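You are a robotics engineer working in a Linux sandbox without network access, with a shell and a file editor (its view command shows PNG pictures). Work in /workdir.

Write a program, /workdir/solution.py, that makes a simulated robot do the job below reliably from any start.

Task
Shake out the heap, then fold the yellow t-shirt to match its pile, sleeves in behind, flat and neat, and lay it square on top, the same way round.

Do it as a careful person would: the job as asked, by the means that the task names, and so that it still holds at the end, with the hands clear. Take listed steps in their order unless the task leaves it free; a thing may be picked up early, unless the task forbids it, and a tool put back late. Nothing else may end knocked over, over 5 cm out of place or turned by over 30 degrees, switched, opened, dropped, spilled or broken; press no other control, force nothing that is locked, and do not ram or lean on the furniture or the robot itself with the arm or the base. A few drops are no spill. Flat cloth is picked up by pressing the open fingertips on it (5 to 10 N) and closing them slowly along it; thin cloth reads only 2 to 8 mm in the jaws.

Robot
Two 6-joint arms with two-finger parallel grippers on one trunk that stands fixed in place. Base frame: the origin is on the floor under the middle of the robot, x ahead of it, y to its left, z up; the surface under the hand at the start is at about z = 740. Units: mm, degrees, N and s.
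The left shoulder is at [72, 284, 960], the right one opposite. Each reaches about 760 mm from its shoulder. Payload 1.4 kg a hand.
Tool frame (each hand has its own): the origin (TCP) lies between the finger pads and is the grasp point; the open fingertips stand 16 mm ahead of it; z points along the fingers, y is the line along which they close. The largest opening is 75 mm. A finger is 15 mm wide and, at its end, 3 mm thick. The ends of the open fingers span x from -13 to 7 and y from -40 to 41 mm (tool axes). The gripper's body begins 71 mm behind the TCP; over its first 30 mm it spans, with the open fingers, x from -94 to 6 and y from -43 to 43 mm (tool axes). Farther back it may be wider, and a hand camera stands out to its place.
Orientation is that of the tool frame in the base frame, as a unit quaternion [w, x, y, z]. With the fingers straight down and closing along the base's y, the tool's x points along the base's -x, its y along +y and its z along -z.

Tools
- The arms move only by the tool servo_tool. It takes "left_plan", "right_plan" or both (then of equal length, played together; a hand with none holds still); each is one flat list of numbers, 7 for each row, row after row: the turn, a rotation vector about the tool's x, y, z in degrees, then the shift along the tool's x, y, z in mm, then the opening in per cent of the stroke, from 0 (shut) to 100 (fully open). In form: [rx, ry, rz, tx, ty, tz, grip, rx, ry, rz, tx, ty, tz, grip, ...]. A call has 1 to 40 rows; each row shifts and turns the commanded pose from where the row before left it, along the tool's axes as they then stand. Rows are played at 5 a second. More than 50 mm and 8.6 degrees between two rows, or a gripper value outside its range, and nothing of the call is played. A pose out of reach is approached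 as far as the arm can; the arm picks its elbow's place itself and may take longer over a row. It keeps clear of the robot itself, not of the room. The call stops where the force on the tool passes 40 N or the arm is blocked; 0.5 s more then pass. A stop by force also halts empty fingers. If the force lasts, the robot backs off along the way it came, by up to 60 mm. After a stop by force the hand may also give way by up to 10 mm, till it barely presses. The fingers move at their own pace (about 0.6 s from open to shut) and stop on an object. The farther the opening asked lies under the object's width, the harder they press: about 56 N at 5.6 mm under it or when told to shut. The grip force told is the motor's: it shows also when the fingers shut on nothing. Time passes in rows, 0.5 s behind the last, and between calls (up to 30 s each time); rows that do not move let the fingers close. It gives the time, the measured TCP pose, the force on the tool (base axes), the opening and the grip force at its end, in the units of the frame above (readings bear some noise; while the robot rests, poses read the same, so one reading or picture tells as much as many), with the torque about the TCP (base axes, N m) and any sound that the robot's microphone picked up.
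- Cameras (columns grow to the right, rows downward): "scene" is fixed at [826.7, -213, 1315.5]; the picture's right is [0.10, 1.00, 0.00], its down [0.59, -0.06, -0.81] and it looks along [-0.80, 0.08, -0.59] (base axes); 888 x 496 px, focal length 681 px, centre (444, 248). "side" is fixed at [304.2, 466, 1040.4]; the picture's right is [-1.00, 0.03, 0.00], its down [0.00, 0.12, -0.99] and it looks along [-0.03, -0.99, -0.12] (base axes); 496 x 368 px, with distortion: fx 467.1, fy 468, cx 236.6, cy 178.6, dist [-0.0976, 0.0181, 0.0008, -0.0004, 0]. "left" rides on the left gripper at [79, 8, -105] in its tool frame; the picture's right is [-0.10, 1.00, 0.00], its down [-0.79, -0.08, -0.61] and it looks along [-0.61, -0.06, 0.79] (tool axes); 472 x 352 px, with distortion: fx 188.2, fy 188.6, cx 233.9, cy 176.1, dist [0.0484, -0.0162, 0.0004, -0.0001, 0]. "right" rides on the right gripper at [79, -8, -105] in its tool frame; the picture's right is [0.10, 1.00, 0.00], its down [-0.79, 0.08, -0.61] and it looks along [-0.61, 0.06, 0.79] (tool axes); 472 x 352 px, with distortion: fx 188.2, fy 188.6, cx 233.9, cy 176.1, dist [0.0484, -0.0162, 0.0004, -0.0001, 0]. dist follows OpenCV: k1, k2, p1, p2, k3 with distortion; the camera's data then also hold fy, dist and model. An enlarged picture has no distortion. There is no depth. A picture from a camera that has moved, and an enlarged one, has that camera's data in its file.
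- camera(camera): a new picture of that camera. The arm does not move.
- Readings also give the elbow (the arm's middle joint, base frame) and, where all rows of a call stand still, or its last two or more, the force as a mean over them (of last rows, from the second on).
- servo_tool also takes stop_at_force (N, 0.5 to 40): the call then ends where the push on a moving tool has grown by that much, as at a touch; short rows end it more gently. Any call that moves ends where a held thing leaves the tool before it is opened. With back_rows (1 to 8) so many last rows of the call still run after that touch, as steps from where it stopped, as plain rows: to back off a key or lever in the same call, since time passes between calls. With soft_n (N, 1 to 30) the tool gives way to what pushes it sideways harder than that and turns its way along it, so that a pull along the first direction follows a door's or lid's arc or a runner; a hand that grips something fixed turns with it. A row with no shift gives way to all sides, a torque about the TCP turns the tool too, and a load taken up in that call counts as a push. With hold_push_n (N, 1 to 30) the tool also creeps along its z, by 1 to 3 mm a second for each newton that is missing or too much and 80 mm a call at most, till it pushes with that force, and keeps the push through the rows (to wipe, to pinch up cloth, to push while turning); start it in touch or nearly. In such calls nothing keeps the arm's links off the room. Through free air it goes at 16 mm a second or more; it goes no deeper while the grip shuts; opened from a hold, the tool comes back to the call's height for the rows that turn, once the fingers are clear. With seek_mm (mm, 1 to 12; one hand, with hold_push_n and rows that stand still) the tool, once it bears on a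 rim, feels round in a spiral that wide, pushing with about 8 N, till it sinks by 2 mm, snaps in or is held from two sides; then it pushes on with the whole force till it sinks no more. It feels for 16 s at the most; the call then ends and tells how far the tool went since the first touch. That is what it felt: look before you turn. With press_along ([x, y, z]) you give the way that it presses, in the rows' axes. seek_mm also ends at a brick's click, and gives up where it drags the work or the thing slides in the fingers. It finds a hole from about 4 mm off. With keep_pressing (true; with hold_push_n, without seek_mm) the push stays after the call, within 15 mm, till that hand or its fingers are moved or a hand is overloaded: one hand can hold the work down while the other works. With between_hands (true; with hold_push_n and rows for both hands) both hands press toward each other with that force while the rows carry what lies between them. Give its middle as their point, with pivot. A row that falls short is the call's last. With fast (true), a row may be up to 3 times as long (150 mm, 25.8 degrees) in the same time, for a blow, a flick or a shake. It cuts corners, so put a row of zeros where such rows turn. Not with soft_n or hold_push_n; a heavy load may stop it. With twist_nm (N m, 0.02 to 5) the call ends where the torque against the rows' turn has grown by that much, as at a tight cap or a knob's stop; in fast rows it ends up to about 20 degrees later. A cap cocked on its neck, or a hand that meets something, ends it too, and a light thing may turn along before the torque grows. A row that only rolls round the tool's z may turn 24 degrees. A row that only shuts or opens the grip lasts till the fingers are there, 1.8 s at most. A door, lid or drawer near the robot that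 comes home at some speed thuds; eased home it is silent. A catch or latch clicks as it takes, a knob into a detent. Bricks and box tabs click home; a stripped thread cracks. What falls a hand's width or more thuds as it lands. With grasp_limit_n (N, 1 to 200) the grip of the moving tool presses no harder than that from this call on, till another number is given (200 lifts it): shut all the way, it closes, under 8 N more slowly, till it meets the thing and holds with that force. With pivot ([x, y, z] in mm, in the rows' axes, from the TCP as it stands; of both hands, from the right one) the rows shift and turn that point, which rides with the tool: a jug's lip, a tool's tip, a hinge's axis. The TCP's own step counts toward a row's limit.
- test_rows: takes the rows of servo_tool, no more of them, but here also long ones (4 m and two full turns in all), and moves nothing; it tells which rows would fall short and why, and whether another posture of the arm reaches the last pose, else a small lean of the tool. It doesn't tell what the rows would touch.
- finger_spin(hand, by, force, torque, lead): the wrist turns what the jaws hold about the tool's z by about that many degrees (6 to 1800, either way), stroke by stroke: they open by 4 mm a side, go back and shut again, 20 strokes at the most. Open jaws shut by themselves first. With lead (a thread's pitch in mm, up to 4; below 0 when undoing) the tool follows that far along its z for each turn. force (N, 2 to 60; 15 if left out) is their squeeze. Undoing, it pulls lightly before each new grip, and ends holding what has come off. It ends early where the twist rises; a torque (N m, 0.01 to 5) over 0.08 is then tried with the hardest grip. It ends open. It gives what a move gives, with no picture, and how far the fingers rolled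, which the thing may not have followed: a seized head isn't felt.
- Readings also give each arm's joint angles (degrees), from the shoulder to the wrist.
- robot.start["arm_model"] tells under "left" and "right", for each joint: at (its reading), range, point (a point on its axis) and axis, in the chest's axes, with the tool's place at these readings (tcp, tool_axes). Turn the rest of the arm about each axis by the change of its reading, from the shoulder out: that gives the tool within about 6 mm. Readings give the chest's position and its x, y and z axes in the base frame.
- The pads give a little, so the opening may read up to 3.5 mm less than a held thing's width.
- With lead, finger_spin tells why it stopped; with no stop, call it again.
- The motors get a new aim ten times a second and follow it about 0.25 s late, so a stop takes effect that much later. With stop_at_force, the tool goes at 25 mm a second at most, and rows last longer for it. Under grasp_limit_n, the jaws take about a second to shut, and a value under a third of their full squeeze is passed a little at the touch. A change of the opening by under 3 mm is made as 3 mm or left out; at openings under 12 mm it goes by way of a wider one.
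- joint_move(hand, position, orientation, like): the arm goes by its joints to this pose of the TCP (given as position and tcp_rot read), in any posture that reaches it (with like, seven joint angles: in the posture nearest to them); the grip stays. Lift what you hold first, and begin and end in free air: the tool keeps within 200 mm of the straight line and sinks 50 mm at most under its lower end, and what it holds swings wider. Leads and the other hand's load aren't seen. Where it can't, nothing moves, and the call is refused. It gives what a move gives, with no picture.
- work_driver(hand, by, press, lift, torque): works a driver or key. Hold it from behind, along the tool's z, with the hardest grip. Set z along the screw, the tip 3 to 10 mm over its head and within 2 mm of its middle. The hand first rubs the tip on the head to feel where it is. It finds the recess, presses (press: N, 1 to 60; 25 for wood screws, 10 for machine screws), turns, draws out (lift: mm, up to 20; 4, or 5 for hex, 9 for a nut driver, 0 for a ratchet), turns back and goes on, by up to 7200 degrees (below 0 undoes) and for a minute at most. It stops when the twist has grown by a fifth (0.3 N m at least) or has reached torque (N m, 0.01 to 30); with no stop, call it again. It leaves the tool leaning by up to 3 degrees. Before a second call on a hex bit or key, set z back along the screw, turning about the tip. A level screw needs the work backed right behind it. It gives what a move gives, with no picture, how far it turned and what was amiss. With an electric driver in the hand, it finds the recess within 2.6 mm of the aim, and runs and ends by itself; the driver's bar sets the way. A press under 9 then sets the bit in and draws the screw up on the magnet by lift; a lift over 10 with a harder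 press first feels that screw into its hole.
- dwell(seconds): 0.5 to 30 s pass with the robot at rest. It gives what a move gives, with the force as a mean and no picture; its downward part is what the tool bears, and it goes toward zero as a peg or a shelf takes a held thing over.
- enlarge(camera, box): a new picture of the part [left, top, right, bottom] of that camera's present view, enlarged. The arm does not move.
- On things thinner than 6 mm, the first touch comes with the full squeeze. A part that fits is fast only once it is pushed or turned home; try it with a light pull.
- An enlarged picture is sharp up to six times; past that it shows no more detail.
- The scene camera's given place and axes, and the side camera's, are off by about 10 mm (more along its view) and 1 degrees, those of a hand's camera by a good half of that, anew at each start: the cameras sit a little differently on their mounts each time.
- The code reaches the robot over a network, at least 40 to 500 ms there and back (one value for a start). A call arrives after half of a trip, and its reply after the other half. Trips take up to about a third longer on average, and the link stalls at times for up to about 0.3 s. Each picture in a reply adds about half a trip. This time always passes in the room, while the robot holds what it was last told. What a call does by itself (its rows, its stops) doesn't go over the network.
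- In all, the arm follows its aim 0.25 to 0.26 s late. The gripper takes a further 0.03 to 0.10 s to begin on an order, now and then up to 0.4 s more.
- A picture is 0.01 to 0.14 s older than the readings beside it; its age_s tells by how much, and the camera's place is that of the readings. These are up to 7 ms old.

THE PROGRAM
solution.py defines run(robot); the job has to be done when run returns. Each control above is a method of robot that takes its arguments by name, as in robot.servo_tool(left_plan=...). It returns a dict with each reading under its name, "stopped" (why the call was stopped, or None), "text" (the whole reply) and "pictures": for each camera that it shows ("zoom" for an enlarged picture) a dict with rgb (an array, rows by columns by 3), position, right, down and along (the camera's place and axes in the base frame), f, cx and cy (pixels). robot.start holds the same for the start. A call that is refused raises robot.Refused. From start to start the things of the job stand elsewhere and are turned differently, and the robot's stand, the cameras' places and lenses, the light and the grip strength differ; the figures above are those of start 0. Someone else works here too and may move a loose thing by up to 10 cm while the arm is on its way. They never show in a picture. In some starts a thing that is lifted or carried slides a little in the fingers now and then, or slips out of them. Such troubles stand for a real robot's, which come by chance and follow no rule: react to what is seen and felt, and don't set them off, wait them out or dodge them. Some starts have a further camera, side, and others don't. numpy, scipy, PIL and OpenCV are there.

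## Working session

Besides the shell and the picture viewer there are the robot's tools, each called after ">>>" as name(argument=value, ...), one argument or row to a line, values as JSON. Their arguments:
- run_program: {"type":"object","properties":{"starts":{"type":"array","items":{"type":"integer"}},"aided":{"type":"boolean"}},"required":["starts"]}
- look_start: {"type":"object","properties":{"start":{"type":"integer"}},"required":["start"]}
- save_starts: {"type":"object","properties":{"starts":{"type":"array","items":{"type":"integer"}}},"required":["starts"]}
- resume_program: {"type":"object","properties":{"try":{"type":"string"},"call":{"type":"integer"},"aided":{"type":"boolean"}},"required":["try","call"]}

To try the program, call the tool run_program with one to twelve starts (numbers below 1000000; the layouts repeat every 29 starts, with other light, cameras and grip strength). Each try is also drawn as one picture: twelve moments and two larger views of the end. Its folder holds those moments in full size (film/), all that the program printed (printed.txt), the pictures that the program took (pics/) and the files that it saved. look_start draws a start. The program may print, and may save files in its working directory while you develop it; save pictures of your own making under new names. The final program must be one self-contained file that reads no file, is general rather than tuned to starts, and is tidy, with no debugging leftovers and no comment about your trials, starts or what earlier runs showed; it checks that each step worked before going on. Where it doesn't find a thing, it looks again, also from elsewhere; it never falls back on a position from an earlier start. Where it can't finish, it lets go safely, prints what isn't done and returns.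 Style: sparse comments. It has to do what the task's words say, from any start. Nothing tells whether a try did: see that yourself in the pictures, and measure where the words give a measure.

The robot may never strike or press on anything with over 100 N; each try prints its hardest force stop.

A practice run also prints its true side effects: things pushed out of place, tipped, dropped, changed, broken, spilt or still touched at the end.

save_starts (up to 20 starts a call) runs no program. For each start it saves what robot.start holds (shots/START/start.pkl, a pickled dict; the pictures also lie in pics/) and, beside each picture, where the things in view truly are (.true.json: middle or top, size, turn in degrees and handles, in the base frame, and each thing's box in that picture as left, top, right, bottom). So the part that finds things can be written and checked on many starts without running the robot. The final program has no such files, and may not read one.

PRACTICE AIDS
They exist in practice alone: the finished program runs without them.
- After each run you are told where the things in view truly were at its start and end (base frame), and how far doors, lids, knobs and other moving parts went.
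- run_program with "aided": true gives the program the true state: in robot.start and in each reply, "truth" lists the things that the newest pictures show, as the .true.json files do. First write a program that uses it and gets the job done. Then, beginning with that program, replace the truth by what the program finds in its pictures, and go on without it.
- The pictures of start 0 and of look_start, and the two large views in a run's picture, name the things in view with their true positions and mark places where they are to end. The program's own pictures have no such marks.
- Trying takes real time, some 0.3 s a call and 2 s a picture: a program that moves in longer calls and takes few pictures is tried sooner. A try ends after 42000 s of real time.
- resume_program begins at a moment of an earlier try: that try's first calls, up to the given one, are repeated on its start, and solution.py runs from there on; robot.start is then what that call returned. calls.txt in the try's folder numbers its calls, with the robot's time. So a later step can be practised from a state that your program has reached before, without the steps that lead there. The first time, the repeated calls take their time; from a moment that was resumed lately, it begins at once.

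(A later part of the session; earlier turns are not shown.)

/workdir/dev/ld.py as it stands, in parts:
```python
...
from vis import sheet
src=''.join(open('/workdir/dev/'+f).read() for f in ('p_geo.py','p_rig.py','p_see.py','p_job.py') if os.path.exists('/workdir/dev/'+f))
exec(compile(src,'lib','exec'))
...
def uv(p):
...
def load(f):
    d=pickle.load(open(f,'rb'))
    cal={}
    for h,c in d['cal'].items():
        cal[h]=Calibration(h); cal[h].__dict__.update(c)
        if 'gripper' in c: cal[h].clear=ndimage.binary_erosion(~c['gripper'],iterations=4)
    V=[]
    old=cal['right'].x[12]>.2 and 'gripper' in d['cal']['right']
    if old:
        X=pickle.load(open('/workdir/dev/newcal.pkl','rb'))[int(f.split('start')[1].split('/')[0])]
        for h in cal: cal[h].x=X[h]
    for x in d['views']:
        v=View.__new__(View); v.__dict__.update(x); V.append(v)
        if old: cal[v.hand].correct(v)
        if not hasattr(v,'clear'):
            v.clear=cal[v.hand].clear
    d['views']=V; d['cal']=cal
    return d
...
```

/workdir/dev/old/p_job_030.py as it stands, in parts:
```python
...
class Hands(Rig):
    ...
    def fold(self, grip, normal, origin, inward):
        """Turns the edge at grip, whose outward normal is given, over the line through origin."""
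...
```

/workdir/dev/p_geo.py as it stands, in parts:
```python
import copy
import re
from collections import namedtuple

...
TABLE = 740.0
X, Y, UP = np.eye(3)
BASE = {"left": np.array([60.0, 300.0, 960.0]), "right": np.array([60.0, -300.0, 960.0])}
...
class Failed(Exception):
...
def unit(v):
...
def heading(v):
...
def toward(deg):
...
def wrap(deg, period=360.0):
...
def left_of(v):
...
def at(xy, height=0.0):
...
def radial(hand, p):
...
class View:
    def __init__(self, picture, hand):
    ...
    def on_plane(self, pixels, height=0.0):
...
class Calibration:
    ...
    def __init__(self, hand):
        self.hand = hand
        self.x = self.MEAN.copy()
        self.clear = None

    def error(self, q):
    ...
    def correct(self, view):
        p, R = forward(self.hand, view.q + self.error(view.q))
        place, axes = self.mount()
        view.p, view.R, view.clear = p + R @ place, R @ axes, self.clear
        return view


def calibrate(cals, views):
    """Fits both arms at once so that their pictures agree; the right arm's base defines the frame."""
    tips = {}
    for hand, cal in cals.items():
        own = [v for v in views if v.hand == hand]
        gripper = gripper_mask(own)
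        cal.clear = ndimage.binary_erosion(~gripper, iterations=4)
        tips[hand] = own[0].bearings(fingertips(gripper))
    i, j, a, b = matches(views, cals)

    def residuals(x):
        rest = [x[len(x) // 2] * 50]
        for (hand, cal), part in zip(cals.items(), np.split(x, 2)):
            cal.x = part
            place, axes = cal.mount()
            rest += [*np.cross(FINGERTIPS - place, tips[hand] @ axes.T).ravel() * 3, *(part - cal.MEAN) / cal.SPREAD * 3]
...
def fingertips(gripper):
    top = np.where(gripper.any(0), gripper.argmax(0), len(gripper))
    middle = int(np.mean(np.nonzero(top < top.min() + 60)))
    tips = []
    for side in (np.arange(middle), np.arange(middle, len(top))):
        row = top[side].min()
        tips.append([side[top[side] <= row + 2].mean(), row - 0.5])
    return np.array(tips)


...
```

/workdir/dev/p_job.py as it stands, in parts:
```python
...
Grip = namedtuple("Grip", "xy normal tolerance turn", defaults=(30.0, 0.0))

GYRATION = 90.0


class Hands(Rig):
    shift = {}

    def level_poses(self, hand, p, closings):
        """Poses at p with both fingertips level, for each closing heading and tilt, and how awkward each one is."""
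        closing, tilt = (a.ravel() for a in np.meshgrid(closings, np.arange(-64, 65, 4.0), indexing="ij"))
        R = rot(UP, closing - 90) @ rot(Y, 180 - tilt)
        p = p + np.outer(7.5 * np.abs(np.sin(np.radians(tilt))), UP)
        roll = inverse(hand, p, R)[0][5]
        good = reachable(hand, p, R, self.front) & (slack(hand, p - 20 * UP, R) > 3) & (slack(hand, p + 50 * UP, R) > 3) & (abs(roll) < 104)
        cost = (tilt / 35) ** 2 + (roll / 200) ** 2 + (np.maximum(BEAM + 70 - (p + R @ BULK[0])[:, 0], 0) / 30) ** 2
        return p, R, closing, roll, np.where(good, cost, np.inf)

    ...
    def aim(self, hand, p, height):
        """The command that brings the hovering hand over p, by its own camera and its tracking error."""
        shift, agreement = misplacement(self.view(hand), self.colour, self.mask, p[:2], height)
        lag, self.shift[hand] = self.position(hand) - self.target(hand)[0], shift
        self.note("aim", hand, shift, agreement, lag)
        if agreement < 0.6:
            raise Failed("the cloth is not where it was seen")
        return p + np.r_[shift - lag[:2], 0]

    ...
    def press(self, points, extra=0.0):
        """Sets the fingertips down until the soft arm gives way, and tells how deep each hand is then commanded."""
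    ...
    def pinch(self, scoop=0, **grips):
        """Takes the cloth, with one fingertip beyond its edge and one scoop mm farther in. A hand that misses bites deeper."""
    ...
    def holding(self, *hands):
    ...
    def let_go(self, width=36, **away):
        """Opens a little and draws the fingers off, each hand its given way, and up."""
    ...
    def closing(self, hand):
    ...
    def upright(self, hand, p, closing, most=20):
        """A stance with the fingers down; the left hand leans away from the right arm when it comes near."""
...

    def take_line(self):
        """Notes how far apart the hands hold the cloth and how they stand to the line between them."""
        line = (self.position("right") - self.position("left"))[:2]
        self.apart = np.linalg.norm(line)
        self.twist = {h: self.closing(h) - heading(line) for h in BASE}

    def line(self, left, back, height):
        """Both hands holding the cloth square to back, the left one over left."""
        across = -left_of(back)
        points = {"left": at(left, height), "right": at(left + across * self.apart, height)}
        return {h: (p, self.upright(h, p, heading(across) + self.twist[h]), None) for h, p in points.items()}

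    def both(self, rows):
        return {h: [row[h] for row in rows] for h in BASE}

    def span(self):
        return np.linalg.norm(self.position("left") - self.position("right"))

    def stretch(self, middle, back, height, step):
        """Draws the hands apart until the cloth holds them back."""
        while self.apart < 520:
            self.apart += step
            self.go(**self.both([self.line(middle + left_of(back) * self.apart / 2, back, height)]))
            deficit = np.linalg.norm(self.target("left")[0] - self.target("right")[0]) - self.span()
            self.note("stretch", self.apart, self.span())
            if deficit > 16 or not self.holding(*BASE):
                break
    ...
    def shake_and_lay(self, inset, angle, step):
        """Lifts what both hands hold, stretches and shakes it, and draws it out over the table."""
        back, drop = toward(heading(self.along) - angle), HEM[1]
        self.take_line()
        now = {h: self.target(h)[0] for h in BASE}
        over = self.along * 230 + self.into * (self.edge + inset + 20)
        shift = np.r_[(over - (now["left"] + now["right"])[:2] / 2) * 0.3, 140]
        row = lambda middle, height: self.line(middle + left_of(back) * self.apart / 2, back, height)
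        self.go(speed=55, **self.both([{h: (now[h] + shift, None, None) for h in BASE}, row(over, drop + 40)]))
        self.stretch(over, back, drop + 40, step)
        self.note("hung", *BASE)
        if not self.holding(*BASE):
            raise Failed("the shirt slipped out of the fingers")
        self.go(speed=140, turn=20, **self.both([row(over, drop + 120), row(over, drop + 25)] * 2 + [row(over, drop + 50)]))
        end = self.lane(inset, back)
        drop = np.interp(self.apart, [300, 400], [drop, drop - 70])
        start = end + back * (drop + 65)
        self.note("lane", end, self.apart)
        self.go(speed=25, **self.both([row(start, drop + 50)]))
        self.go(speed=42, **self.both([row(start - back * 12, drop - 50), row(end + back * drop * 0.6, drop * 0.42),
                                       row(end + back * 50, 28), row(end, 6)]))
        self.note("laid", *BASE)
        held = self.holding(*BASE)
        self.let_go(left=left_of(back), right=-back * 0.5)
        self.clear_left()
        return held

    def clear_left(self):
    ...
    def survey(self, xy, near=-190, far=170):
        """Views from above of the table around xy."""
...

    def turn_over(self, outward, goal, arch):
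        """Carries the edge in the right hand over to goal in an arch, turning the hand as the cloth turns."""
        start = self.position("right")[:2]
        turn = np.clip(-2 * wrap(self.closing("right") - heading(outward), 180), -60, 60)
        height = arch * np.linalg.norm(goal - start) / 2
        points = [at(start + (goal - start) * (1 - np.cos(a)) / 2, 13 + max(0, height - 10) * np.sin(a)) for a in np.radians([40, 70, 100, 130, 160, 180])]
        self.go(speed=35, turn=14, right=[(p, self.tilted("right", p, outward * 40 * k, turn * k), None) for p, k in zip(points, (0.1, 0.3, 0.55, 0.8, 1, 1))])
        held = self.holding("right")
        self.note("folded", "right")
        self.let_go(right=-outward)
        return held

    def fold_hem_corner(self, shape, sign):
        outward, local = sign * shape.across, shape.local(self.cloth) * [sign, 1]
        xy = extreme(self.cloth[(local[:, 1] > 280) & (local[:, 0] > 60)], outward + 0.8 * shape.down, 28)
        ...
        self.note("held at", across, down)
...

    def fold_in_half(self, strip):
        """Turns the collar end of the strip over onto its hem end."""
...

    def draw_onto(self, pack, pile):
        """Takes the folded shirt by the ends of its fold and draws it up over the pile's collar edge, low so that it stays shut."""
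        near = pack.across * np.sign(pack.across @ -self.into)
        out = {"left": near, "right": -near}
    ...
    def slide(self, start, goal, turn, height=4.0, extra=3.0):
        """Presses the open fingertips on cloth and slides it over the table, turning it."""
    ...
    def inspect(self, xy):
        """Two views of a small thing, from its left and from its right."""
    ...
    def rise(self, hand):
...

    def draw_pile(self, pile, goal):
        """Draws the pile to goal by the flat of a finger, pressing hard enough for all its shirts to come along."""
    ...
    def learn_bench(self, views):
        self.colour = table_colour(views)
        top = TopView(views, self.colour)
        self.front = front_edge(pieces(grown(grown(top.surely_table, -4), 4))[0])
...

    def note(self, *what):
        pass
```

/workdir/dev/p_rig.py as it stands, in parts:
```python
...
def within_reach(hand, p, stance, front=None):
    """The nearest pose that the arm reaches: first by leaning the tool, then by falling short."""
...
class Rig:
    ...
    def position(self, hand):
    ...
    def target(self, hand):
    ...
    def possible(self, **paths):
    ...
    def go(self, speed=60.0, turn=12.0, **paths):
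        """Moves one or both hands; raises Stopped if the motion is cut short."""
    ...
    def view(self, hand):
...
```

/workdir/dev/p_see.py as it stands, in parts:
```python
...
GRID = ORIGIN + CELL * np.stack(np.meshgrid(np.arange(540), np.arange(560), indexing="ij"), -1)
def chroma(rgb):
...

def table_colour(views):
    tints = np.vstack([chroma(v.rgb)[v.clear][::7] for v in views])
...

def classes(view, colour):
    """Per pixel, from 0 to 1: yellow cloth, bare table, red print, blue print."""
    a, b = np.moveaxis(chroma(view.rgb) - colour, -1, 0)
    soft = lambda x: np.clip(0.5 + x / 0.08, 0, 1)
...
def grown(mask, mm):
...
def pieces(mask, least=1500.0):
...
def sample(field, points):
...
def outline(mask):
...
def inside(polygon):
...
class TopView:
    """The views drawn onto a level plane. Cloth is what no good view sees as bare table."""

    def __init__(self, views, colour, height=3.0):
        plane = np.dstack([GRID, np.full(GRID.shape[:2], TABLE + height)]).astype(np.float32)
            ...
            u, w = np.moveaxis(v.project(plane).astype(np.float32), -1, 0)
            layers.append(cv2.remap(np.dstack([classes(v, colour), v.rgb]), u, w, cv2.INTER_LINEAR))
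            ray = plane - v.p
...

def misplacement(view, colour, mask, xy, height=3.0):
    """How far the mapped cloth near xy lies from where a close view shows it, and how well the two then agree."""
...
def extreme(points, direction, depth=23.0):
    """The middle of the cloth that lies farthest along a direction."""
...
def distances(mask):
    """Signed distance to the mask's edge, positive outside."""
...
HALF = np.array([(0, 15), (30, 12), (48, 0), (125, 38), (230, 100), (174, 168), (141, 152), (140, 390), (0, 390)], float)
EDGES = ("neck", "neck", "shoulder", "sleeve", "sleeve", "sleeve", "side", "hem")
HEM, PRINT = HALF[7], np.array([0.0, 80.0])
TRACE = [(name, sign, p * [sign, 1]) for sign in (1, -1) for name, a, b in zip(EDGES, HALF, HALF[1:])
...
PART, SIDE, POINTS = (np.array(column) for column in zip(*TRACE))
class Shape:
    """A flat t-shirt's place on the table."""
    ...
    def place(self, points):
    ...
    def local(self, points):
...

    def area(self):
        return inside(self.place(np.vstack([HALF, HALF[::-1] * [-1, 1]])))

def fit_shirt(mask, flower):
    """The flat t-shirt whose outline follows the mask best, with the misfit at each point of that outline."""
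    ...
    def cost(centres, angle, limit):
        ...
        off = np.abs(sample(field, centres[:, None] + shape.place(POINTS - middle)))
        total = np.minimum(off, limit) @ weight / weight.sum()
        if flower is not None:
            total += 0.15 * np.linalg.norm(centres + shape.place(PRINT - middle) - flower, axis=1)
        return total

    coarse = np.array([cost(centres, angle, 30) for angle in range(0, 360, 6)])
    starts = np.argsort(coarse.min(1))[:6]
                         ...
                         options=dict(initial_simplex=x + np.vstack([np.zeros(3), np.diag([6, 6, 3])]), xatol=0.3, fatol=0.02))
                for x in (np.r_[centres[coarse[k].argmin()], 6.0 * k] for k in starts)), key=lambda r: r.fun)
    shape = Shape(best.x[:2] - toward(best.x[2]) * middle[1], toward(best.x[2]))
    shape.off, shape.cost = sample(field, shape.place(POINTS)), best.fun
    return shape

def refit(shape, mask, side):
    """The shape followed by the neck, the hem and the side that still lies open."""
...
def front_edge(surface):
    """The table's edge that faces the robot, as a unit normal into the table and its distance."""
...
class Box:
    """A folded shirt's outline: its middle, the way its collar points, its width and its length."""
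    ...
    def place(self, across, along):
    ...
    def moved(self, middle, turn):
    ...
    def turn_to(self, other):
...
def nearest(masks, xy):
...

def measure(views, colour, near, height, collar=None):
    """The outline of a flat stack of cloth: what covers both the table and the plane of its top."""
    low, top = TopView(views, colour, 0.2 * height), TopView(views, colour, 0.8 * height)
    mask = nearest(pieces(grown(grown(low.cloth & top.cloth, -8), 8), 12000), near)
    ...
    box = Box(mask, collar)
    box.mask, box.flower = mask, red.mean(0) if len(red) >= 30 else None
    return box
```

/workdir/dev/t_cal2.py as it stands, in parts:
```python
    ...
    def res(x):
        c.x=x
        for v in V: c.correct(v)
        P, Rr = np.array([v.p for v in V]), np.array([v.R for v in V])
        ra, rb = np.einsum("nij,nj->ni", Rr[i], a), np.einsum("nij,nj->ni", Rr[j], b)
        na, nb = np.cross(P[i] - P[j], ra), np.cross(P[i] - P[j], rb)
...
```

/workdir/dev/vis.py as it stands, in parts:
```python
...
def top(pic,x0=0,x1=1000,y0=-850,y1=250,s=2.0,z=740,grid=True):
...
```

```bash
cd /workdir/dev; python3 - <<'EOF'
s=open('p_geo.py').read()
s=s.replace("row - 0.5])","row - 1.0])")
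s=s.replace("        self.clear = None\n","        self.clear = self.colour = None\n")
s=s.replace("view.p, view.R, view.clear = p + R @ place, R @ axes, self.clear","view.p, view.R, view.clear, view.colour = p + R @ place, R @ axes, self.clear, self.colour")
s=s.replace("""        tips[hand] = own[0]""","""        cal.colour = table_colour(own, cal.clear)
        tips[hand] = own[0]""")
open('p_geo.py','w').write(s)
s=open('p_see.py').read()
a=s.index('def table_colour'); b=s.index('def classes')
s=s[:a]+'''def table_colour(views, clear):
    tints = np.vstack([chroma(v.rgb)[clear][::7] for v in views])
    colour = np.median(tints[tints[:, 0] < np.percentile(tints[:, 0], 20)], axis=0)
    for _ in range(4):
        colour = tints[np.linalg.norm(tints - colour, axis=1) < 0.06].mean(0)
    return colour


'''+s[b:]
s=s.replace("def classes(view, colour):","def classes(view):").replace("chroma(view.rgb) - colour","chroma(view.rgb) - view.colour")
s=s.replace("def __init__(self, views, colour, height=3.0)","def __init__(self, views, height=3.0)").replace("classes(v, colour)","classes(v)")
s=s.replace("def misplacement(view, colour, mask","def misplacement(view, mask").replace("classes(view, colour)","classes(view)")
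s=s.replace("def measure(views, colour, near","def measure(views, near").replace("TopView(views, colour, ","TopView(views, ")
s=s.replace('''def fit_shirt(mask, flower):''','''def fit_shirt(mask):''').replace('''        total = np.minimum(off, limit) @ weight / weight.sum()
        if flower is not None:
            total += 0.15 * np.linalg.norm(centres + shape.place(PRINT - middle) - flower, axis=1)
        return total
''','''        return np.minimum(off, limit) @ weight / weight.sum()
''').replace("HEM, PRINT = HALF[7], np.array([0.0, 80.0])","HEM = HALF[7]")
open('p_see.py','w').write(s)
s=open('ld.py').read()
s=s.replace("    d['views']=V;","""    for v in V:
        if getattr(v,'colour',None) is None: v.colour=table_colour([w for w in V if w.hand==v.hand],v.clear) if not any(getattr(w,'colour',None) is not None and w.hand==v.hand for w in V) else [w.colour for w in V if getattr(w,'colour',None) is not None and w.hand==v.hand][0]
    d['views']=V;""")
s=s.replace("('p_geo.py','p_rig.py','p_see.py','p_job.py')","('p_geo.py','p_rig.py','p_see.py','p_hands.py','p_job.py')")
open('ld.py','w').write(s)
EOF
cat > t.py <<'EOF'
from ld import *
def level(views, near):
    def spot(v,h):
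        red=(classes(v)[...,2]>0.5)&v.clear
        xy=v.on_plane(np.argwhere(red)[:,::-1],h)
        return xy[np.linalg.norm(xy-near,axis=1)<70].mean(0)
    hs=np.arange(10,90,2.0)
    return hs[np.argmin([np.linalg.norm(spot(views[0],h)-spot(views[1],h)) for h in hs])]
for f in sorted(glob.glob('/workdir/runs/031*/v047*.pkl')+glob.glob('/workdir/runs/031*/v056*.pkl')+glob.glob('/workdir/runs/05[02]*/v*pile.pkl')):
    d=load(f); print(f[14:],level(d['views'],np.array(d['pile']['centre'][:2])))
for f in sorted(glob.glob('/workdir/runs/010*/v*laid.pkl')+glob.glob('/workdir/runs/024*/v*lay*.pkl')+glob.glob('/workdir/runs/021*/v133*.pkl')+glob.glob('/workdir/runs/014*/v127*.pkl')):
    d=load(f); top=TopView(d['views'],4); t=d['truth']['yellow t-shirt']
    m=nearest(pieces(top.cloth,8000),np.array(t['centre'][:2])); s=fit_shirt(m)
    hem=np.mean(t['own_corners'][:2],0)[:2]
    low=(POINTS[:,1]>230)
    print(f[14:],'cost %.1f'%s.cost,'area %.2f'%(m.sum()/s.area().sum()),'hem err',np.linalg.norm(s.place((0,390))-hem).round(),'down',uv(s.down*100).round(),'U %.1f'%np.minimum(abs(s.off[low]),20).mean(),
      'len',np.ptp(s.local(GRID[m])[abs(s.local(GRID[m])[:,0])<100,1]).round(),'red',(top.red&m).sum(),'sleeves',[np.minimum(abs(s.off[(PART=='sleeve')&(SIDE==k)]),40).mean().round() for k in (1,-1)])
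EOF
python3 t.py 2>&1 | sed 's/np.float..//g'
```

```text
031_start0/v047_home.pkl 48.0
031_start0/v056_near.pkl 48.0
031_start12/v047_home.pkl 40.0
031_start12/v056_near.pkl 40.0
031_start4/v047_home.pkl 48.0
031_start5/v047_home.pkl 44.0
031_start5/v056_near.pkl 46.0
031_start7/v047_home.pkl 46.0
031_start7/v056_near.pkl 46.0
050_start3/v221_pile.pkl 36.0
050_start3/v229_pile.pkl 40.0
050_start3/v238_pile.pkl 36.0
052_start3/v264_pile.pkl 44.0
052_start3/v273_pile.pkl 36.0
052_start3/v297_pile.pkl 48.0
010_start0/v089_laid.pkl cost 10.9 area 0.63 hem err 201.0 down [ -7. 100.] U 4.2 len 367.0 red 241 sleeves [(37.0), (37.0)]
010_start1/v067_laid.pkl cost 15.6 area 0.27 hem err 291.0 down [-100.    1.] U 20.0 len 203.0 red 47 sleeves [(29.0), (39.0)]
010_start19/v072_laid.pkl cost 16.3 area 0.14 hem err 318.0 down [100.  -9.] U 20.0 len 133.0 red 148 sleeves [(36.0), (37.0)]
010_start3/v067_laid.pkl cost 14.1 area 0.49 hem err 312.0 down [-71. -71.] U 14.2 len 400.0 red 157 sleeves [(40.0), (35.0)]
010_start4/v067_laid.pkl cost 14.7 area 0.32 hem err 286.0 down [-93.  37.] U 19.8 len 198.0 red 109 sleeves [(17.0), (38.0)]
010_start5/v086_laid.pkl cost 11.2 area 0.64 hem err 15.0 down [ 97. -23.] U 3.6 len 279.0 red 0 sleeves [(38.0), (25.0)]
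014_start0/v127_laid.pkl cost 8.8 area 0.84 hem err 74.0 down [-100.    5.] U 11.5 len 366.0 red 238 sleeves [(2.0), (38.0)]
021_start0/v133_before.pkl cost 8.5 area 0.85 hem err 73.0 down [-100.    5.] U 11.5 len 368.0 red 342 sleeves [(2.0), (37.0)]
024_start3/v073_lay1.pkl cost 10.5 area 0.70 hem err 17.0 down [97. 22.] U 4.4 len 280.0 red 0 sleeves [(17.0), (29.0)]
024_start3/v095_lay2.pkl cost 5.0 area 1.03 hem err 5.0 down [-98. -19.] U 4.8 len 385.0 red 0 sleeves [(5.0), (3.0)]
```

```bash
cd /workdir/dev; python3 - <<'EOF'
s=open('p_job.py').read()
def cut(name, nxt):
    a=s.index('    def %s('%name); b=s.index('    def %s('%nxt); return s[a:b]
head=s[:s.index('GYRATION = 90.0')]+'class Hands(Rig):\n    shift = {}\n\n'
prim=cut('level_poses','take_line').replace("misplacement(self.view(hand), self.colour, self.mask","misplacement(self.view(hand), self.mask")
hands=head+prim+'''    def take_line(self):
        """Notes how far apart the hands hold the cloth and how they stand to the line between them."""
        line = (self.position("right") - self.position("left"))[:2]
        self.apart = np.linalg.norm(line)
        self.twist = {h: self.closing(h) - heading(line) for h in BASE}

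    def line(self, middle, height, across):
        """Both hands holding the cloth along across, which points from the left hand to the right."""
        points = {h: at(middle + side * across * self.apart / 2, height) for h, side in zip(BASE, (-1, 1))}
        return {h: (p, self.upright(h, p, heading(across) + self.twist[h]), None) for h, p in points.items()}

    def both(self, rows):
        return {h: [row[h] for row in rows] for h in BASE}

    def stretch(self, middle, height, across, step):
        """Draws the hands apart until the cloth holds them back."""
        while self.apart < 520:
            self.apart += step
            self.go(**self.both([self.line(middle, height, across)]))
            span = np.linalg.norm(self.position("left") - self.position("right"))
            self.note("stretch", self.apart, span)
            if np.linalg.norm(self.target("left")[0] - self.target("right")[0]) > span + 16 or not self.holding(*BASE):
                self.apart = span + 2
                break

'''+cut('clear_left','survey')+cut('turn_over','fold_hem_corner')+cut('slide','shove')+cut('rise','draw_pile')+'''    def draw(self, start, goal, height):
        """Draws a stack of shirts by the flat of a finger, pressing hard enough for all of them to come along."""
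        out = start - BASE["right"][:2]
        p, way = at(start - unit(out) * np.clip(np.linalg.norm(out) - 660, 20, 58), height), np.r_[goal - start, 0]
        self.rise("right")
        self.go(right=[(p + 80 * UP, (58, 0, 90), 0), (p + 20 * UP, None, None)])
        self.press({"right": p}, 34)
        self.note("on pile", "right")
        end = at(self.position("right"), height) + way
        self.go(speed=16, right=[(self.target("right")[0] + way, None, None)])
        self.go(speed=16, right=[(self.target("right")[0] + (end - self.position("right")) * [1, 1, 0], None, None)])
        self.note("drawn", "right")
        self.go(right=[(end + 12 * UP, None, None), (end + 110 * UP, (30, 0, 45), 100)])

    def shunt(self, points):
        """Pushes along the table with the shut fingertips, through points with the way they face, and backs off."""
        roll = np.copysign(90, np.mean([wrap(heading(facing) - radial("right", xy)) for xy, facing in points]))

        def pose(xy, facing, short, height):
            reach = np.linalg.norm(xy - BASE["right"][:2])
            side = np.interp(reach, [520, 680], [26, 3]) * np.sin(np.radians(heading(facing) - radial("right", xy)))
            return at(xy - short * facing, height), (np.interp(reach, [450, 700], [32, 58]), side, roll), 0

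        self.rise("right")
        self.go(right=[pose(*points[0], 50, 130), pose(*points[0], 42, 36)])
        self.go(speed=16, right=[pose(*points[0], 38, 13)])
        lag = self.position("right") - self.target("right")[0]
        self.note("behind", "right")
        points = [(xy - lag[:2], facing) for xy, facing in points]
        self.go(speed=14, turn=5, right=[pose(*point, 0, 9 - lag[2]) for point in points])
        self.note("pushed", "right")
        self.go(right=[pose(*points[-1], 40, 14), pose(*points[-1], 70, 60), pose(*points[-1], 90, 150)])

'''+cut('survey','turn_over')+cut('inspect','rise')+'''    def note(self, *what):
        pass
'''
open('p_hands.py','w').write(hands)

job='''

# ---------------------------------------------------------------- pushing a stack

GYRATION = 77.0


def as_complex(xy):
    return xy[0] + 1j * xy[1]


def as_point(z):
    return np.stack([np.real(z), np.imag(z)], -1)


def pushed(middle, collar, size, side, lever, travel):
    """A stack pushed on one side, lever mm left of its middle: its middle and collar, and the finger's place and way (all complex)."""
    turn = -travel * lever / GYRATION ** 2
    facing = collar * 1j ** side
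    middle = middle + travel * np.sinc(turn / 2 / np.pi) * facing * np.exp(1j * (turn / 2 - lever / 370))
    facing = facing * np.exp(1j * turn)
    return middle, collar * np.exp(1j * turn), middle + facing * (1j * lever + 7 - size[1 - side % 2] / 2), facing


def best_push(pile, goal, mm, degrees, margin):
    """The first of at most two pushes that bring the pile nearest to goal, or None if it is near enough."""
    pushes = np.array(list(itertools.product(range(4), range(-54, 55, 9), range(15, 230, 15)))).T

    def miss(middle, collar):
        return (abs(middle - as_complex(goal.middle)) / mm) ** 2 + (np.angle(collar / as_complex(goal.collar), deg=True) / degrees) ** 2

    def outcomes(*place):
        cost = 0.7 + (pushes[2] / 250) ** 2
        for share in (0, 0.5, 1):
            middle, collar, finger, facing = pushed(*place, pile.size, *pushes[:2], share * pushes[2])
            out = finger - as_complex(BASE["right"])
            askew = abs(np.angle(facing / out, deg=True)) > np.interp(abs(out), [560, 700], [100, 45])
            cost = cost + 1e4 * (askew | (abs(out) > 718) | (share * sample(margin, as_point(middle)) < share * 58))
        return middle, collar, cost

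    now = as_complex(pile.middle), as_complex(pile.collar)
    middle, collar, cost = outcomes(*now)
    allowed = np.nonzero(cost < 1e4)[0]
    *later, more = outcomes(middle[allowed, None], collar[allowed, None])
    totals = cost[allowed] + np.minimum(miss(middle, collar)[allowed], (more + miss(*later)).min(1))
    return pushes[:, allowed[totals.argmin()]] if len(allowed) and totals.min() < miss(*now) else None


# ---------------------------------------------------------------- the job

HALF_WIDTH = 95.0


class Job(Hands):
    home = None

    def spot(self, along, inset):
        return self.along * along + self.into * (self.edge + inset)

    def learn_bench(self):
        views = self.calibrate()
        self.note("views", "cal", views)
        top, raised = TopView(views), TopView(views, 30)
        surface = pieces(grown(grown(top.surely_table, -4), 4))[0]
        self.front = front_edge(surface)
        self.into, self.along, self.edge = self.front[:2], left_of(self.front[:2]), self.front[2]
        self.margin = -distances(inside(cv2.convexHull(outline(surface).astype(np.float32))[:, 0]))
        found = [m for m in pieces(raised.cloth, 9000) if (raised.yellow & m).sum() > 0.7 * m.sum()]
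        if len(found) < 2:
            raise Failed("the heap and the pile were not both found")
        pile = max(found, key=lambda m: Box(m, self.into).fill + (raised.blue & m).sum() * 1e-3)
        heap = next(m for m in found if m is not pile)
        self.middle = GRID[heap].mean(0)
        clutter = ~top.table & (top.quality > 0.2) & (GRID @ self.into > self.edge + 50) & (GRID @ self.along < self.middle @ self.along)
        self.clutter = grown(grown(clutter & ~grown(heap, 45), -6), 6)
        self.level = print_height(self.inspect(GRID[pile].mean(0)), GRID[pile].mean(0))
        self.home = self.pile = self.find(GRID[pile].mean(0), self.level)
        self.note("level", self.level)

    def find(self, xy, height, collar=None):
        """Measures a folded stack near xy, looking again from elsewhere if it is not well in view."""
        for aside in (0, 0, 90, -180):
            xy = xy + aside * self.along
            try:
                views = self.inspect(xy)
                self.note("views", "find", views)
                box = measure(views, xy, height, collar)
            except Failed:
                continue
            self.note("box", box)
            if np.linalg.norm(box.middle - xy) < 50 and min(box.size) > 135:
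                return box
            xy = box.middle
        raise Failed("the folded shirts are not to be seen")

    def look_at_shirt(self, xy=None):
        self.middle = self.middle if xy is None else xy
        for xy in (self.middle, self.spot(60, 150), self.spot(250, 200)):
            views = self.survey(xy)
            self.note("views", "shirt", views)
            top = TopView(views, 4)
            found = pieces(top.cloth & ~grown(self.clutter, 10) & ~grown(self.pile.mask, 14), 9000)
            if found:
                self.mask = min(found, key=lambda m: np.linalg.norm(GRID[m] - self.middle, axis=1).min())
                self.middle, self.print_up = GRID[self.mask].mean(0), (top.red & self.mask).sum() > 40
                self.cloth = GRID[self.mask & (GRID @ self.into > self.edge + 6)]
                return self.note("checkpoint")
        raise Failed("the shirt is not to be seen")

    def release(self):
        """Puts down what the hands hold and clears them."""
        held = [h for h in BASE if self.grip[h] < 5 and self.holding(h)]
        if any(self.target(h)[0][2] > TABLE + 170 for h in held):
            side = {"left": 80, "right": 280} if len(held) > 1 else {held[0]: 170}
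            self.go(speed=40, **{h: [(at(self.spot(along, side[h]), height), None, None) for along, height in ((200, 330), (80, 100))] for h in held})
        self.go(**{h: [(None, None, 60, 2), (at(self.target(h)[0], max(150, self.target(h)[0][2] - TABLE)), None, None)] for h in BASE})
        self.clear_left()

    def attempt(self, step, *arguments):
        """Runs a step, and tells whether it went through; after a failure the hands are clear."""
        try:
            step(*arguments)
            return True
        except Failed as failure:
            self.note("FAILED", failure)
            self.release()
            return False

    # -- the pile

    def draw_pile(self, goal, within):
        for _ in range(3):
            if np.linalg.norm(self.pile.middle - goal) < within:
                return
            self.attempt(self.draw, self.pile.middle, goal, self.level)
            self.pile = self.find(goal, self.level)

    def push_pile(self, goal, mm, degrees, height):
        for _ in range(5):
            push = best_push(self.pile, goal, mm, degrees, self.margin)
            if push is None:
                return
            place = as_complex(self.pile.middle), as_complex(self.pile.collar)
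            middle, collar, finger, facing = (as_point(z) for z in pushed(*place, self.home.size, *push[:2], np.linspace(0, push[2], 8)))
            self.note("push", push, uv(middle[-1]), 45 - heading(collar[-1]))
            self.attempt(self.shunt, list(zip(finger, facing)))
            self.pile = self.find(middle[-1], height, collar[-1])

    def make_room(self):
        """Pushes the pile along the table, as far as it can be fetched from, if it stands where the shirt has to lie."""
        for shift in np.arange(490 - self.pile.middle @ self.along, 30, -10):
            goal = self.pile.middle + shift * self.along
            if np.linalg.norm(goal - BASE["right"][:2]) < 748 and sample(self.margin, goal[None])[0] > 72:
                return self.push_pile(self.pile.moved(goal, 0), 26, 40, self.level)

    # -- shaking out

    def first_free(self, inset, width, room):
        """How far along the table a line across it keeps that much room to the other things."""
        for along in range(-140, 100, 10):
            if not sample(self.clutter, np.linspace(self.spot(along - room, inset), self.spot(along - room, inset + width), 40)).any():
                return along
        raise Failed("there is no room for the shirt")

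    def lane(self, inset, across, length, onward):
        """Where the middle of the held edge starts and ends: between the pile and the other things, and within reach."""
        onward = onward * left_of(across)
        limit = (GRID[self.pile.mask] @ self.along).min()
        for along in range(self.first_free(inset - 150, 380, 45), 120, 12):
            near = self.spot(along, inset)
            if onward @ self.along > 0:
                start, end = near, near + onward * np.clip(limit - 25 - along, length + 10, length + 50)
            else:
                start, end = near - onward * np.clip(limit + 30 - along, length + 25, length + 65), near
            rows = [self.line(start, length + 50, across), self.line(end - onward * 40, 30, across), self.line(end, 5, across)]
            if all(np.allclose(within_reach("left", *row["left"][:2], self.front)[0], row["left"][0]) for row in rows):
                if self.possible(**self.both(rows)):
                    return start, end
        raise Failed("there is no room to lay the shirt out")

    def shake_and_lay(self, inset, angle, step, onward):
        """Lifts what both hands hold, stretches and shakes it, and draws it out over the table, toward the pile if onward is 1."""
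        across, length = toward(heading(self.into) - angle), HEM[1]
        self.take_line()
        now = {h: self.target(h)[0] for h in BASE}
        over = self.spot(230 - 70 * (onward > 0), inset + 20)
        shift = np.r_[(over - (now["left"] + now["right"])[:2] / 2) * 0.3, 140]
        path = lambda *points: self.both([self.line(xy, height, across) for xy, height in points])
        self.go(speed=55, **self.both([{h: (now[h] + shift, None, None) for h in BASE}, self.line(over, length + 40, across)]))
        self.stretch(over, length + 40, across, step)
        self.note("hung", *BASE)
        if not self.holding(*BASE):
            raise Failed("the shirt slipped out of the fingers")
        self.go(speed=140, turn=20, **path(*[(over, length + lift) for lift in (120, 25, 120, 25, 50)]))
        length = np.interp(self.apart, [300, 400], [length, length - 70])
        start, end = self.lane(inset, across, length, onward)
        way = unit(end - start)
        self.note("lane", uv(start), uv(end), self.apart)
        self.go(speed=25, **path((start, length + 50)))
        self.go(speed=42, **path((start + way * 12, length - 50), (end - way * length * 0.6, length * 0.42), (end - way * 50, 28), (end, 6)))
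        self.note("laid", *BASE)
        self.let_go(left=-across, right=way * 0.5)
        self.clear_left()
        self.middle = end - way * length / 2

    def open_heap(self, slant):
        way = unit(self.into - slant * self.along)
        left, right = extreme(self.cloth, -way), extreme(self.cloth, way)
        self.pinch(left=Grip(left, toward(radial("left", left) + 90), 25), right=Grip(right, way, 45, -40))
        self.shake_and_lay(170, 3, 50, -1)

    def lay_by_end(self, down, flip):
        """Takes the two corners at the end that down points to and lays the shirt again, turned over if flip."""
        far = left_of(down) * np.sign(left_of(down) @ self.into)
        end = self.cloth[self.cloth @ down > (self.cloth @ down).max() - 130]
        side = np.sign(down @ self.along)
        onward = -side if flip else side
        self.pinch(11, left=Grip(extreme(end, down - far, 26), down, 30), right=Grip(extreme(end, down + far, 26), down + far, 60, -20 * side))
        self.shake_and_lay(*((165, 12) if onward < 0 else (200, -5)), 20, onward)

    def lay_again(self, shape, tries):
        spread = self.mask.sum() / shape.area().sum()
        try:
            if spread < 0.38:
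                self.open_heap((1, -1, 0)[tries % 3])
            elif shape.misfit(POINTS[:, 1] > 230) < 9:
                # a top that has flopped over shows the other face than the body does
                flopped = np.ptp(shape.local(self.cloth)[abs(shape.local(self.cloth)[:, 0]) < 100, 1]) < HEM[1] - 50
                self.lay_by_end(shape.down, self.print_up != flopped)
            else:
                self.lay_by_end(self.along, True)
        except OutOfReach:
            way = 70 * unit(self.spot(150, 100) - self.middle)
            self.slide(self.middle, self.middle + way, 0)

    def flatten(self):
        """Lays the shirt out until it lies flat on its face."""
        for tries in range(8):
            self.look_at_shirt()
            shape = fit_shirt(self.mask, heading(self.along))
            shown = shape.place(POINTS) @ self.into > self.edge + 5
            sleeves = max(shape.misfit((PART == "sleeve") & (SIDE == side) & shown) for side in (1, -1))
            self.note("fit", shape.misfit(shown), sleeves, shape.misfit(POINTS[:, 1] > 230), self.mask.sum() / shape.area().sum(), self.print_up, uv(shape.neck), uv(shape.down * 100))
            if shape.misfit(shown) < 7.5 and sleeves < 12 and not self.print_up:
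                return shape
            self.attempt(self.lay_again, shape, tries)
        raise Failed("the shirt could not be laid out flat")

    # -- folding

    def fold_edge(self, shape, sign, xy, normal, arch, rise):
        """Takes the edge at xy and turns it over the line where that side has to fold."""
        self.note("edge", uv(xy), shape.local(xy))
        self.pinch(11, right=Grip(xy, normal, 35))
        across, down = shape.local(self.position("right")[:2] - self.shift["right"]) * [sign, 1]
        self.note("held at", across, down)
        self.turn_over(sign * shape.across, shape.place((sign * (2 * HALF_WIDTH - across), down - rise)) + self.shift["right"], arch)

    def move_shirt(self, shape, sign, distance, side):
        """Slides the open shirt's chest sideways, away from the robot if distance is above 0."""
        far = shape.across * np.sign(shape.across @ self.into)
        chest, turn = shape.place((sign * 60, 115)), np.degrees(distance / 270) * np.sign(shape.across @ -self.into)
        self.attempt(self.slide, chest, chest + far * distance, turn)
        self.look_at_shirt()
        return refit(Shape(shape.neck + far * distance * 1.4, toward(heading(shape.down) + turn)), self.mask, side)

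    def fold_side(self, shape, sign, first):
        """Turns a sleeve in by its tip, which takes the side of the body along."""
        for _ in range(5):
            outward, local = sign * shape.across, shape.local(self.cloth) * [sign, 1]
            sleeve, skirt = (local[:, 0] > 135) & (local[:, 1] < 215), (local[:, 0] > 122) & (local[:, 1] > 300)
            tip = shape.place((sign * 230, 100))
            overhang, beyond = self.edge + 26 - tip @ self.into, np.linalg.norm(tip - BASE["right"][:2]) - 675
            self.note("side", sign, sleeve.sum(), skirt.sum(), overhang, beyond, [local[(local[:, 1] > a) & (local[:, 1] < a + 60), 0].max() for a in (50, 170, 310)])
            if sleeve.sum() < 60 and skirt.sum() < 40:
                return shape
            if sleeve.sum() >= 60 and max(overhang, beyond) > 5:
                shape = self.move_shirt(shape, *((sign, overhang + 12) if overhang > 5 else (-sign, -beyond - 15)), 0 if first else sign)
                continue
            if sleeve.sum() >= 60:
                normal = unit(outward - 0.17 * shape.down)
                self.attempt(self.fold_edge, shape, sign, extreme(self.cloth[sleeve], normal, 28), normal, 0.8, 8)
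            else:
                corner = extreme(self.cloth[local[:, 1] > 280], outward + 0.8 * shape.down, 28)
                self.attempt(self.fold_edge, shape, sign, corner, unit(outward + 0.25 * shape.down), 1.0, 8)
            self.look_at_shirt()
            shape = refit(shape, self.mask, -sign) if first else shape
        raise Failed("a side of the shirt would not stay folded")

    def place_strip(self, strip):
        """Slides the narrow strip to the table's front edge, with its collar toward the pile."""
        goal = strip.moved(self.spot(max(90, self.first_free(20, 200, 30) + HEM[1] / 2), 112), wrap(heading(self.along) - heading(strip.collar)))
        for _ in range(5):
            self.note("box", strip)
            turn = strip.turn_to(goal)
            if abs(turn) < 7 and np.linalg.norm(goal.middle - strip.middle) < 25:
                break
            step = goal if abs(turn) < 40 else strip.moved(goal.middle + 115 * self.into, turn / 2 if abs(turn) > 100 else turn)
            way = step.middle - strip.middle
            self.attempt(self.slide, strip.middle, step.middle + 0.08 * way + 4 * unit(way), 1.12 * strip.turn_to(step), 6)
            self.look_at_shirt(step.middle)
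            strip = Box(self.mask, step.collar)
        return strip

'''+cut('fold_in_half','draw_onto').replace("        held = self.holding(*BASE)\n","").replace("        return held\n","")+'''    def fold(self):
        shape = self.flatten()
        far = np.sign(shape.across @ self.into)
        shape = self.fold_side(self.fold_side(shape, far, True), -far, False)
        return self.halve(self.place_strip(Box(self.mask, -shape.down)))

    def halve(self, strip):
        for _ in range(3):
            self.attempt(self.fold_in_half, strip)
            self.look_at_shirt(strip.middle - 90 * strip.collar)
            strip = Box(self.mask, strip.collar)
            if strip.size[1] < HEM[1] - 60:
                return self.find(strip.middle, 22, -strip.collar)
        raise Failed("the shirt could not be folded in half")

    # -- stacking

'''+cut('draw_onto','slide').replace("        held = self.holding(*BASE)\n","").replace("        return held\n","").replace('''        near = pack''','''        self.mask, self.cloth = pack.mask, GRID[pack.mask]
        near = pack''')+'''    def stack(self, pack):
        """Both hands are needed to move the folded shirt, so the pile is brought to where both reach."""
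        self.pile = self.find(self.pile.middle, self.level)
        beside = pack.middle - 240 * pack.collar
        beside += self.into * max(0, self.edge + 100 - beside @ self.into)
        self.draw_pile(self.spot(beside @ self.along + 45, 105), 45)
        self.push_pile(pack.moved(beside + 100 * (self.along + self.into), 0), 130, 7, self.level)
        self.draw_pile(beside, 28)
        self.note("checkpoint")
        self.draw_onto(self.find(pack.middle, 22, pack.collar), self.pile)
        self.pile = self.find(self.pile.middle, self.level + 14, self.pile.collar)
        self.note("checkpoint")
        self.push_pile(self.home, 22, 14, self.level + 14)
'''
open('p_job.py','w').write(job)

s=open('p_geo.py').read().replace("import copy\n","import copy\nimport itertools\n"); open('p_geo.py','w').write(s)
s=open('p_see.py').read()
s=s.replace('''def fit_shirt(mask):
    """The flat t-shirt whose outline follows the mask best, with the misfit at each point of that outline."""''','''def fit_shirt(mask, axis):
    """The flat t-shirt, lying roughly along that heading, whose outline follows the mask best."""''')
s=s.replace('''    coarse = np.array([cost(centres, angle, 30) for angle in range(0, 360, 6)])''','''    angles = axis + np.r_[-36:37:6, 144:217:6]
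    coarse = np.array([cost(centres, angle, 30) for angle in angles])''').replace("6.0 * k]","angles[k]]")
s=s.replace("    shape.off, shape.cost = sample(field, shape.place(POINTS)), best.fun\n","    shape.off = sample(field, shape.place(POINTS))\n")
s=s.replace('''    def area(self):''','''    def misfit(self, points):
        return np.minimum(np.abs(self.off[points]), 20).sum() / max(1, points.sum())

    def area(self):''')
s=s.replace("    box.mask, box.flower = mask, red.mean(0) if len(red) >= 30 else None\n","    box.mask, box.print_up = mask, len(red) >= 30\n")
s+='''

def print_height(views, near):
    """The height of a stack, from where two views see its print."""
    heights, spots = np.arange(10, 100, 2.0), []
    for view in views:
        pixels = np.argwhere((classes(view)[..., 2] > 0.5) & view.clear)[:, ::-1]
        pixels = pixels[np.linalg.norm(view.on_plane(pixels, 40) - near, axis=1) < 80] if len(pixels) else pixels
        if len(pixels) < 10:
            raise Failed("the print on the pile is not to be seen")
        spots.append([view.on_plane(pixels, height).mean(0) for height in heights])
    return heights[np.linalg.norm(np.subtract(*spots), axis=1).argmin()] - 2
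'''
open('p_see.py','w').write(s)
s=open('p_hands.py').read().replace('''        held = self.holding("right")\n''','').replace("        return held\n",""); open('p_hands.py','w').write(s)
EOF
cat fake.py
```

```text
# kinematic dry run of solution.py: catches coding errors and unreachable rows
import sys,pickle,os,numpy as np,importlib.util,glob,json
os.makedirs('/tmp/fake',exist_ok=True); os.chdir('/tmp/fake')
spec=importlib.util.spec_from_file_location('sol','/workdir/solution.py'); S=importlib.util.module_from_spec(spec); spec.loader.exec_module(S)
from scipy.spatial.transform import Rotation as Rot
class Refused(Exception): pass
class Fake:
    Refused=Refused
    def __init__(s,n):
        s.start=pickle.load(open('/workdir/shots/%d/start.pkl'%n,'rb'))
        th={}
        for f in glob.glob('/workdir/shots/%d/pics/*.true.json'%n):
            for t in json.load(open(f))['things']: th[t['name']+str(t['centre'])]=t
        s.start['truth']=list(th.values())
        if S.RESUME:
            import base64,zlib
            c=pickle.loads(zlib.decompress(base64.b64decode(S.RESUME))); s.start.update(c['last']); s.start['truth']=list(c['truth'].values())
        s.t=s.start['time']; s.pose={}; s.grip={}
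        for h in('left','right'):
            w,x,y,z=s.start[h+'_tcp_rot']; s.pose[h]=(np.array(s.start[h+'_position'],float),Rot.from_quat([x,y,z,w]).as_matrix()); s.grip[h]=100
    def reply(s):
        r=dict(time=s.t,stopped=None,text='',truth=s.start['truth'])
        for h,(p,R) in s.pose.items():
            r[h+'_position']=list(p+[0,0,max(0,742-(p+R@S.TCP_TO_TIP)[2])]); r[h+'_tcp_rot']=list(np.roll(Rot.from_matrix(R).as_quat(),1)); r[h+'_ft_force']=[0,0,max(0,756-p[2])]; r[h+'_opening']=max(3,s.grip[h]*.75)
        return r
    def servo_tool(s,fast=False,**kw):
        for h in s.pose:
            if h+'_plan' in kw:
                rows=np.array(kw[h+'_plan']).reshape(-1,7); assert len(rows)<=40
                p,R=s.pose[h]
                for r in rows:
                    assert np.linalg.norm(r[:3])<(25.8 if fast else 8.6) and np.linalg.norm(r[3:6])<(150 if fast else 50) and 0<=r[6]<=100,r
                    p=p+R@r[3:6]; R=R@Rot.from_rotvec(np.radians(r[:3])).as_matrix()
                    if S.slack(h,p+R@S.TCP_TO_TIP,R)<-2: print('unreachable',h,p,S.inverse(h,p,R))
                s.pose[h]=p,R; s.grip[h]=r[6]
        s.t+=len(rows)*.2+.6
        return s.reply()
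    def test_rows(s,**kw): return dict(text='every row is in reach')
    def dwell(s,seconds): s.t+=seconds; return s.reply()
    def camera(s,camera):
        pic=dict(s.start['pictures'][camera])
        if camera in s.pose:
            p,R=s.pose[camera]; place,axes=S.nominal_mount(camera); A=R@axes
            pic.update(position=p+R@(place+S.TCP_TO_TIP),right=A[:,0],down=A[:,1],along=A[:,2])
        return dict(pictures={camera:pic},truth=s.start['truth'])
    def enlarge(s,camera,box):
        r=s.camera(camera); return dict(pictures={'zoom':r['pictures'][camera]})
def _cal(c,v):
    for k in c.values(): k.clear=np.ones((352,472),bool)
    return 0.0
S.calibrate=_cal
for n in sys.argv[1:]:
    f=Fake(int(n)); S.run(f); print('start',n,'time',f.t)
```

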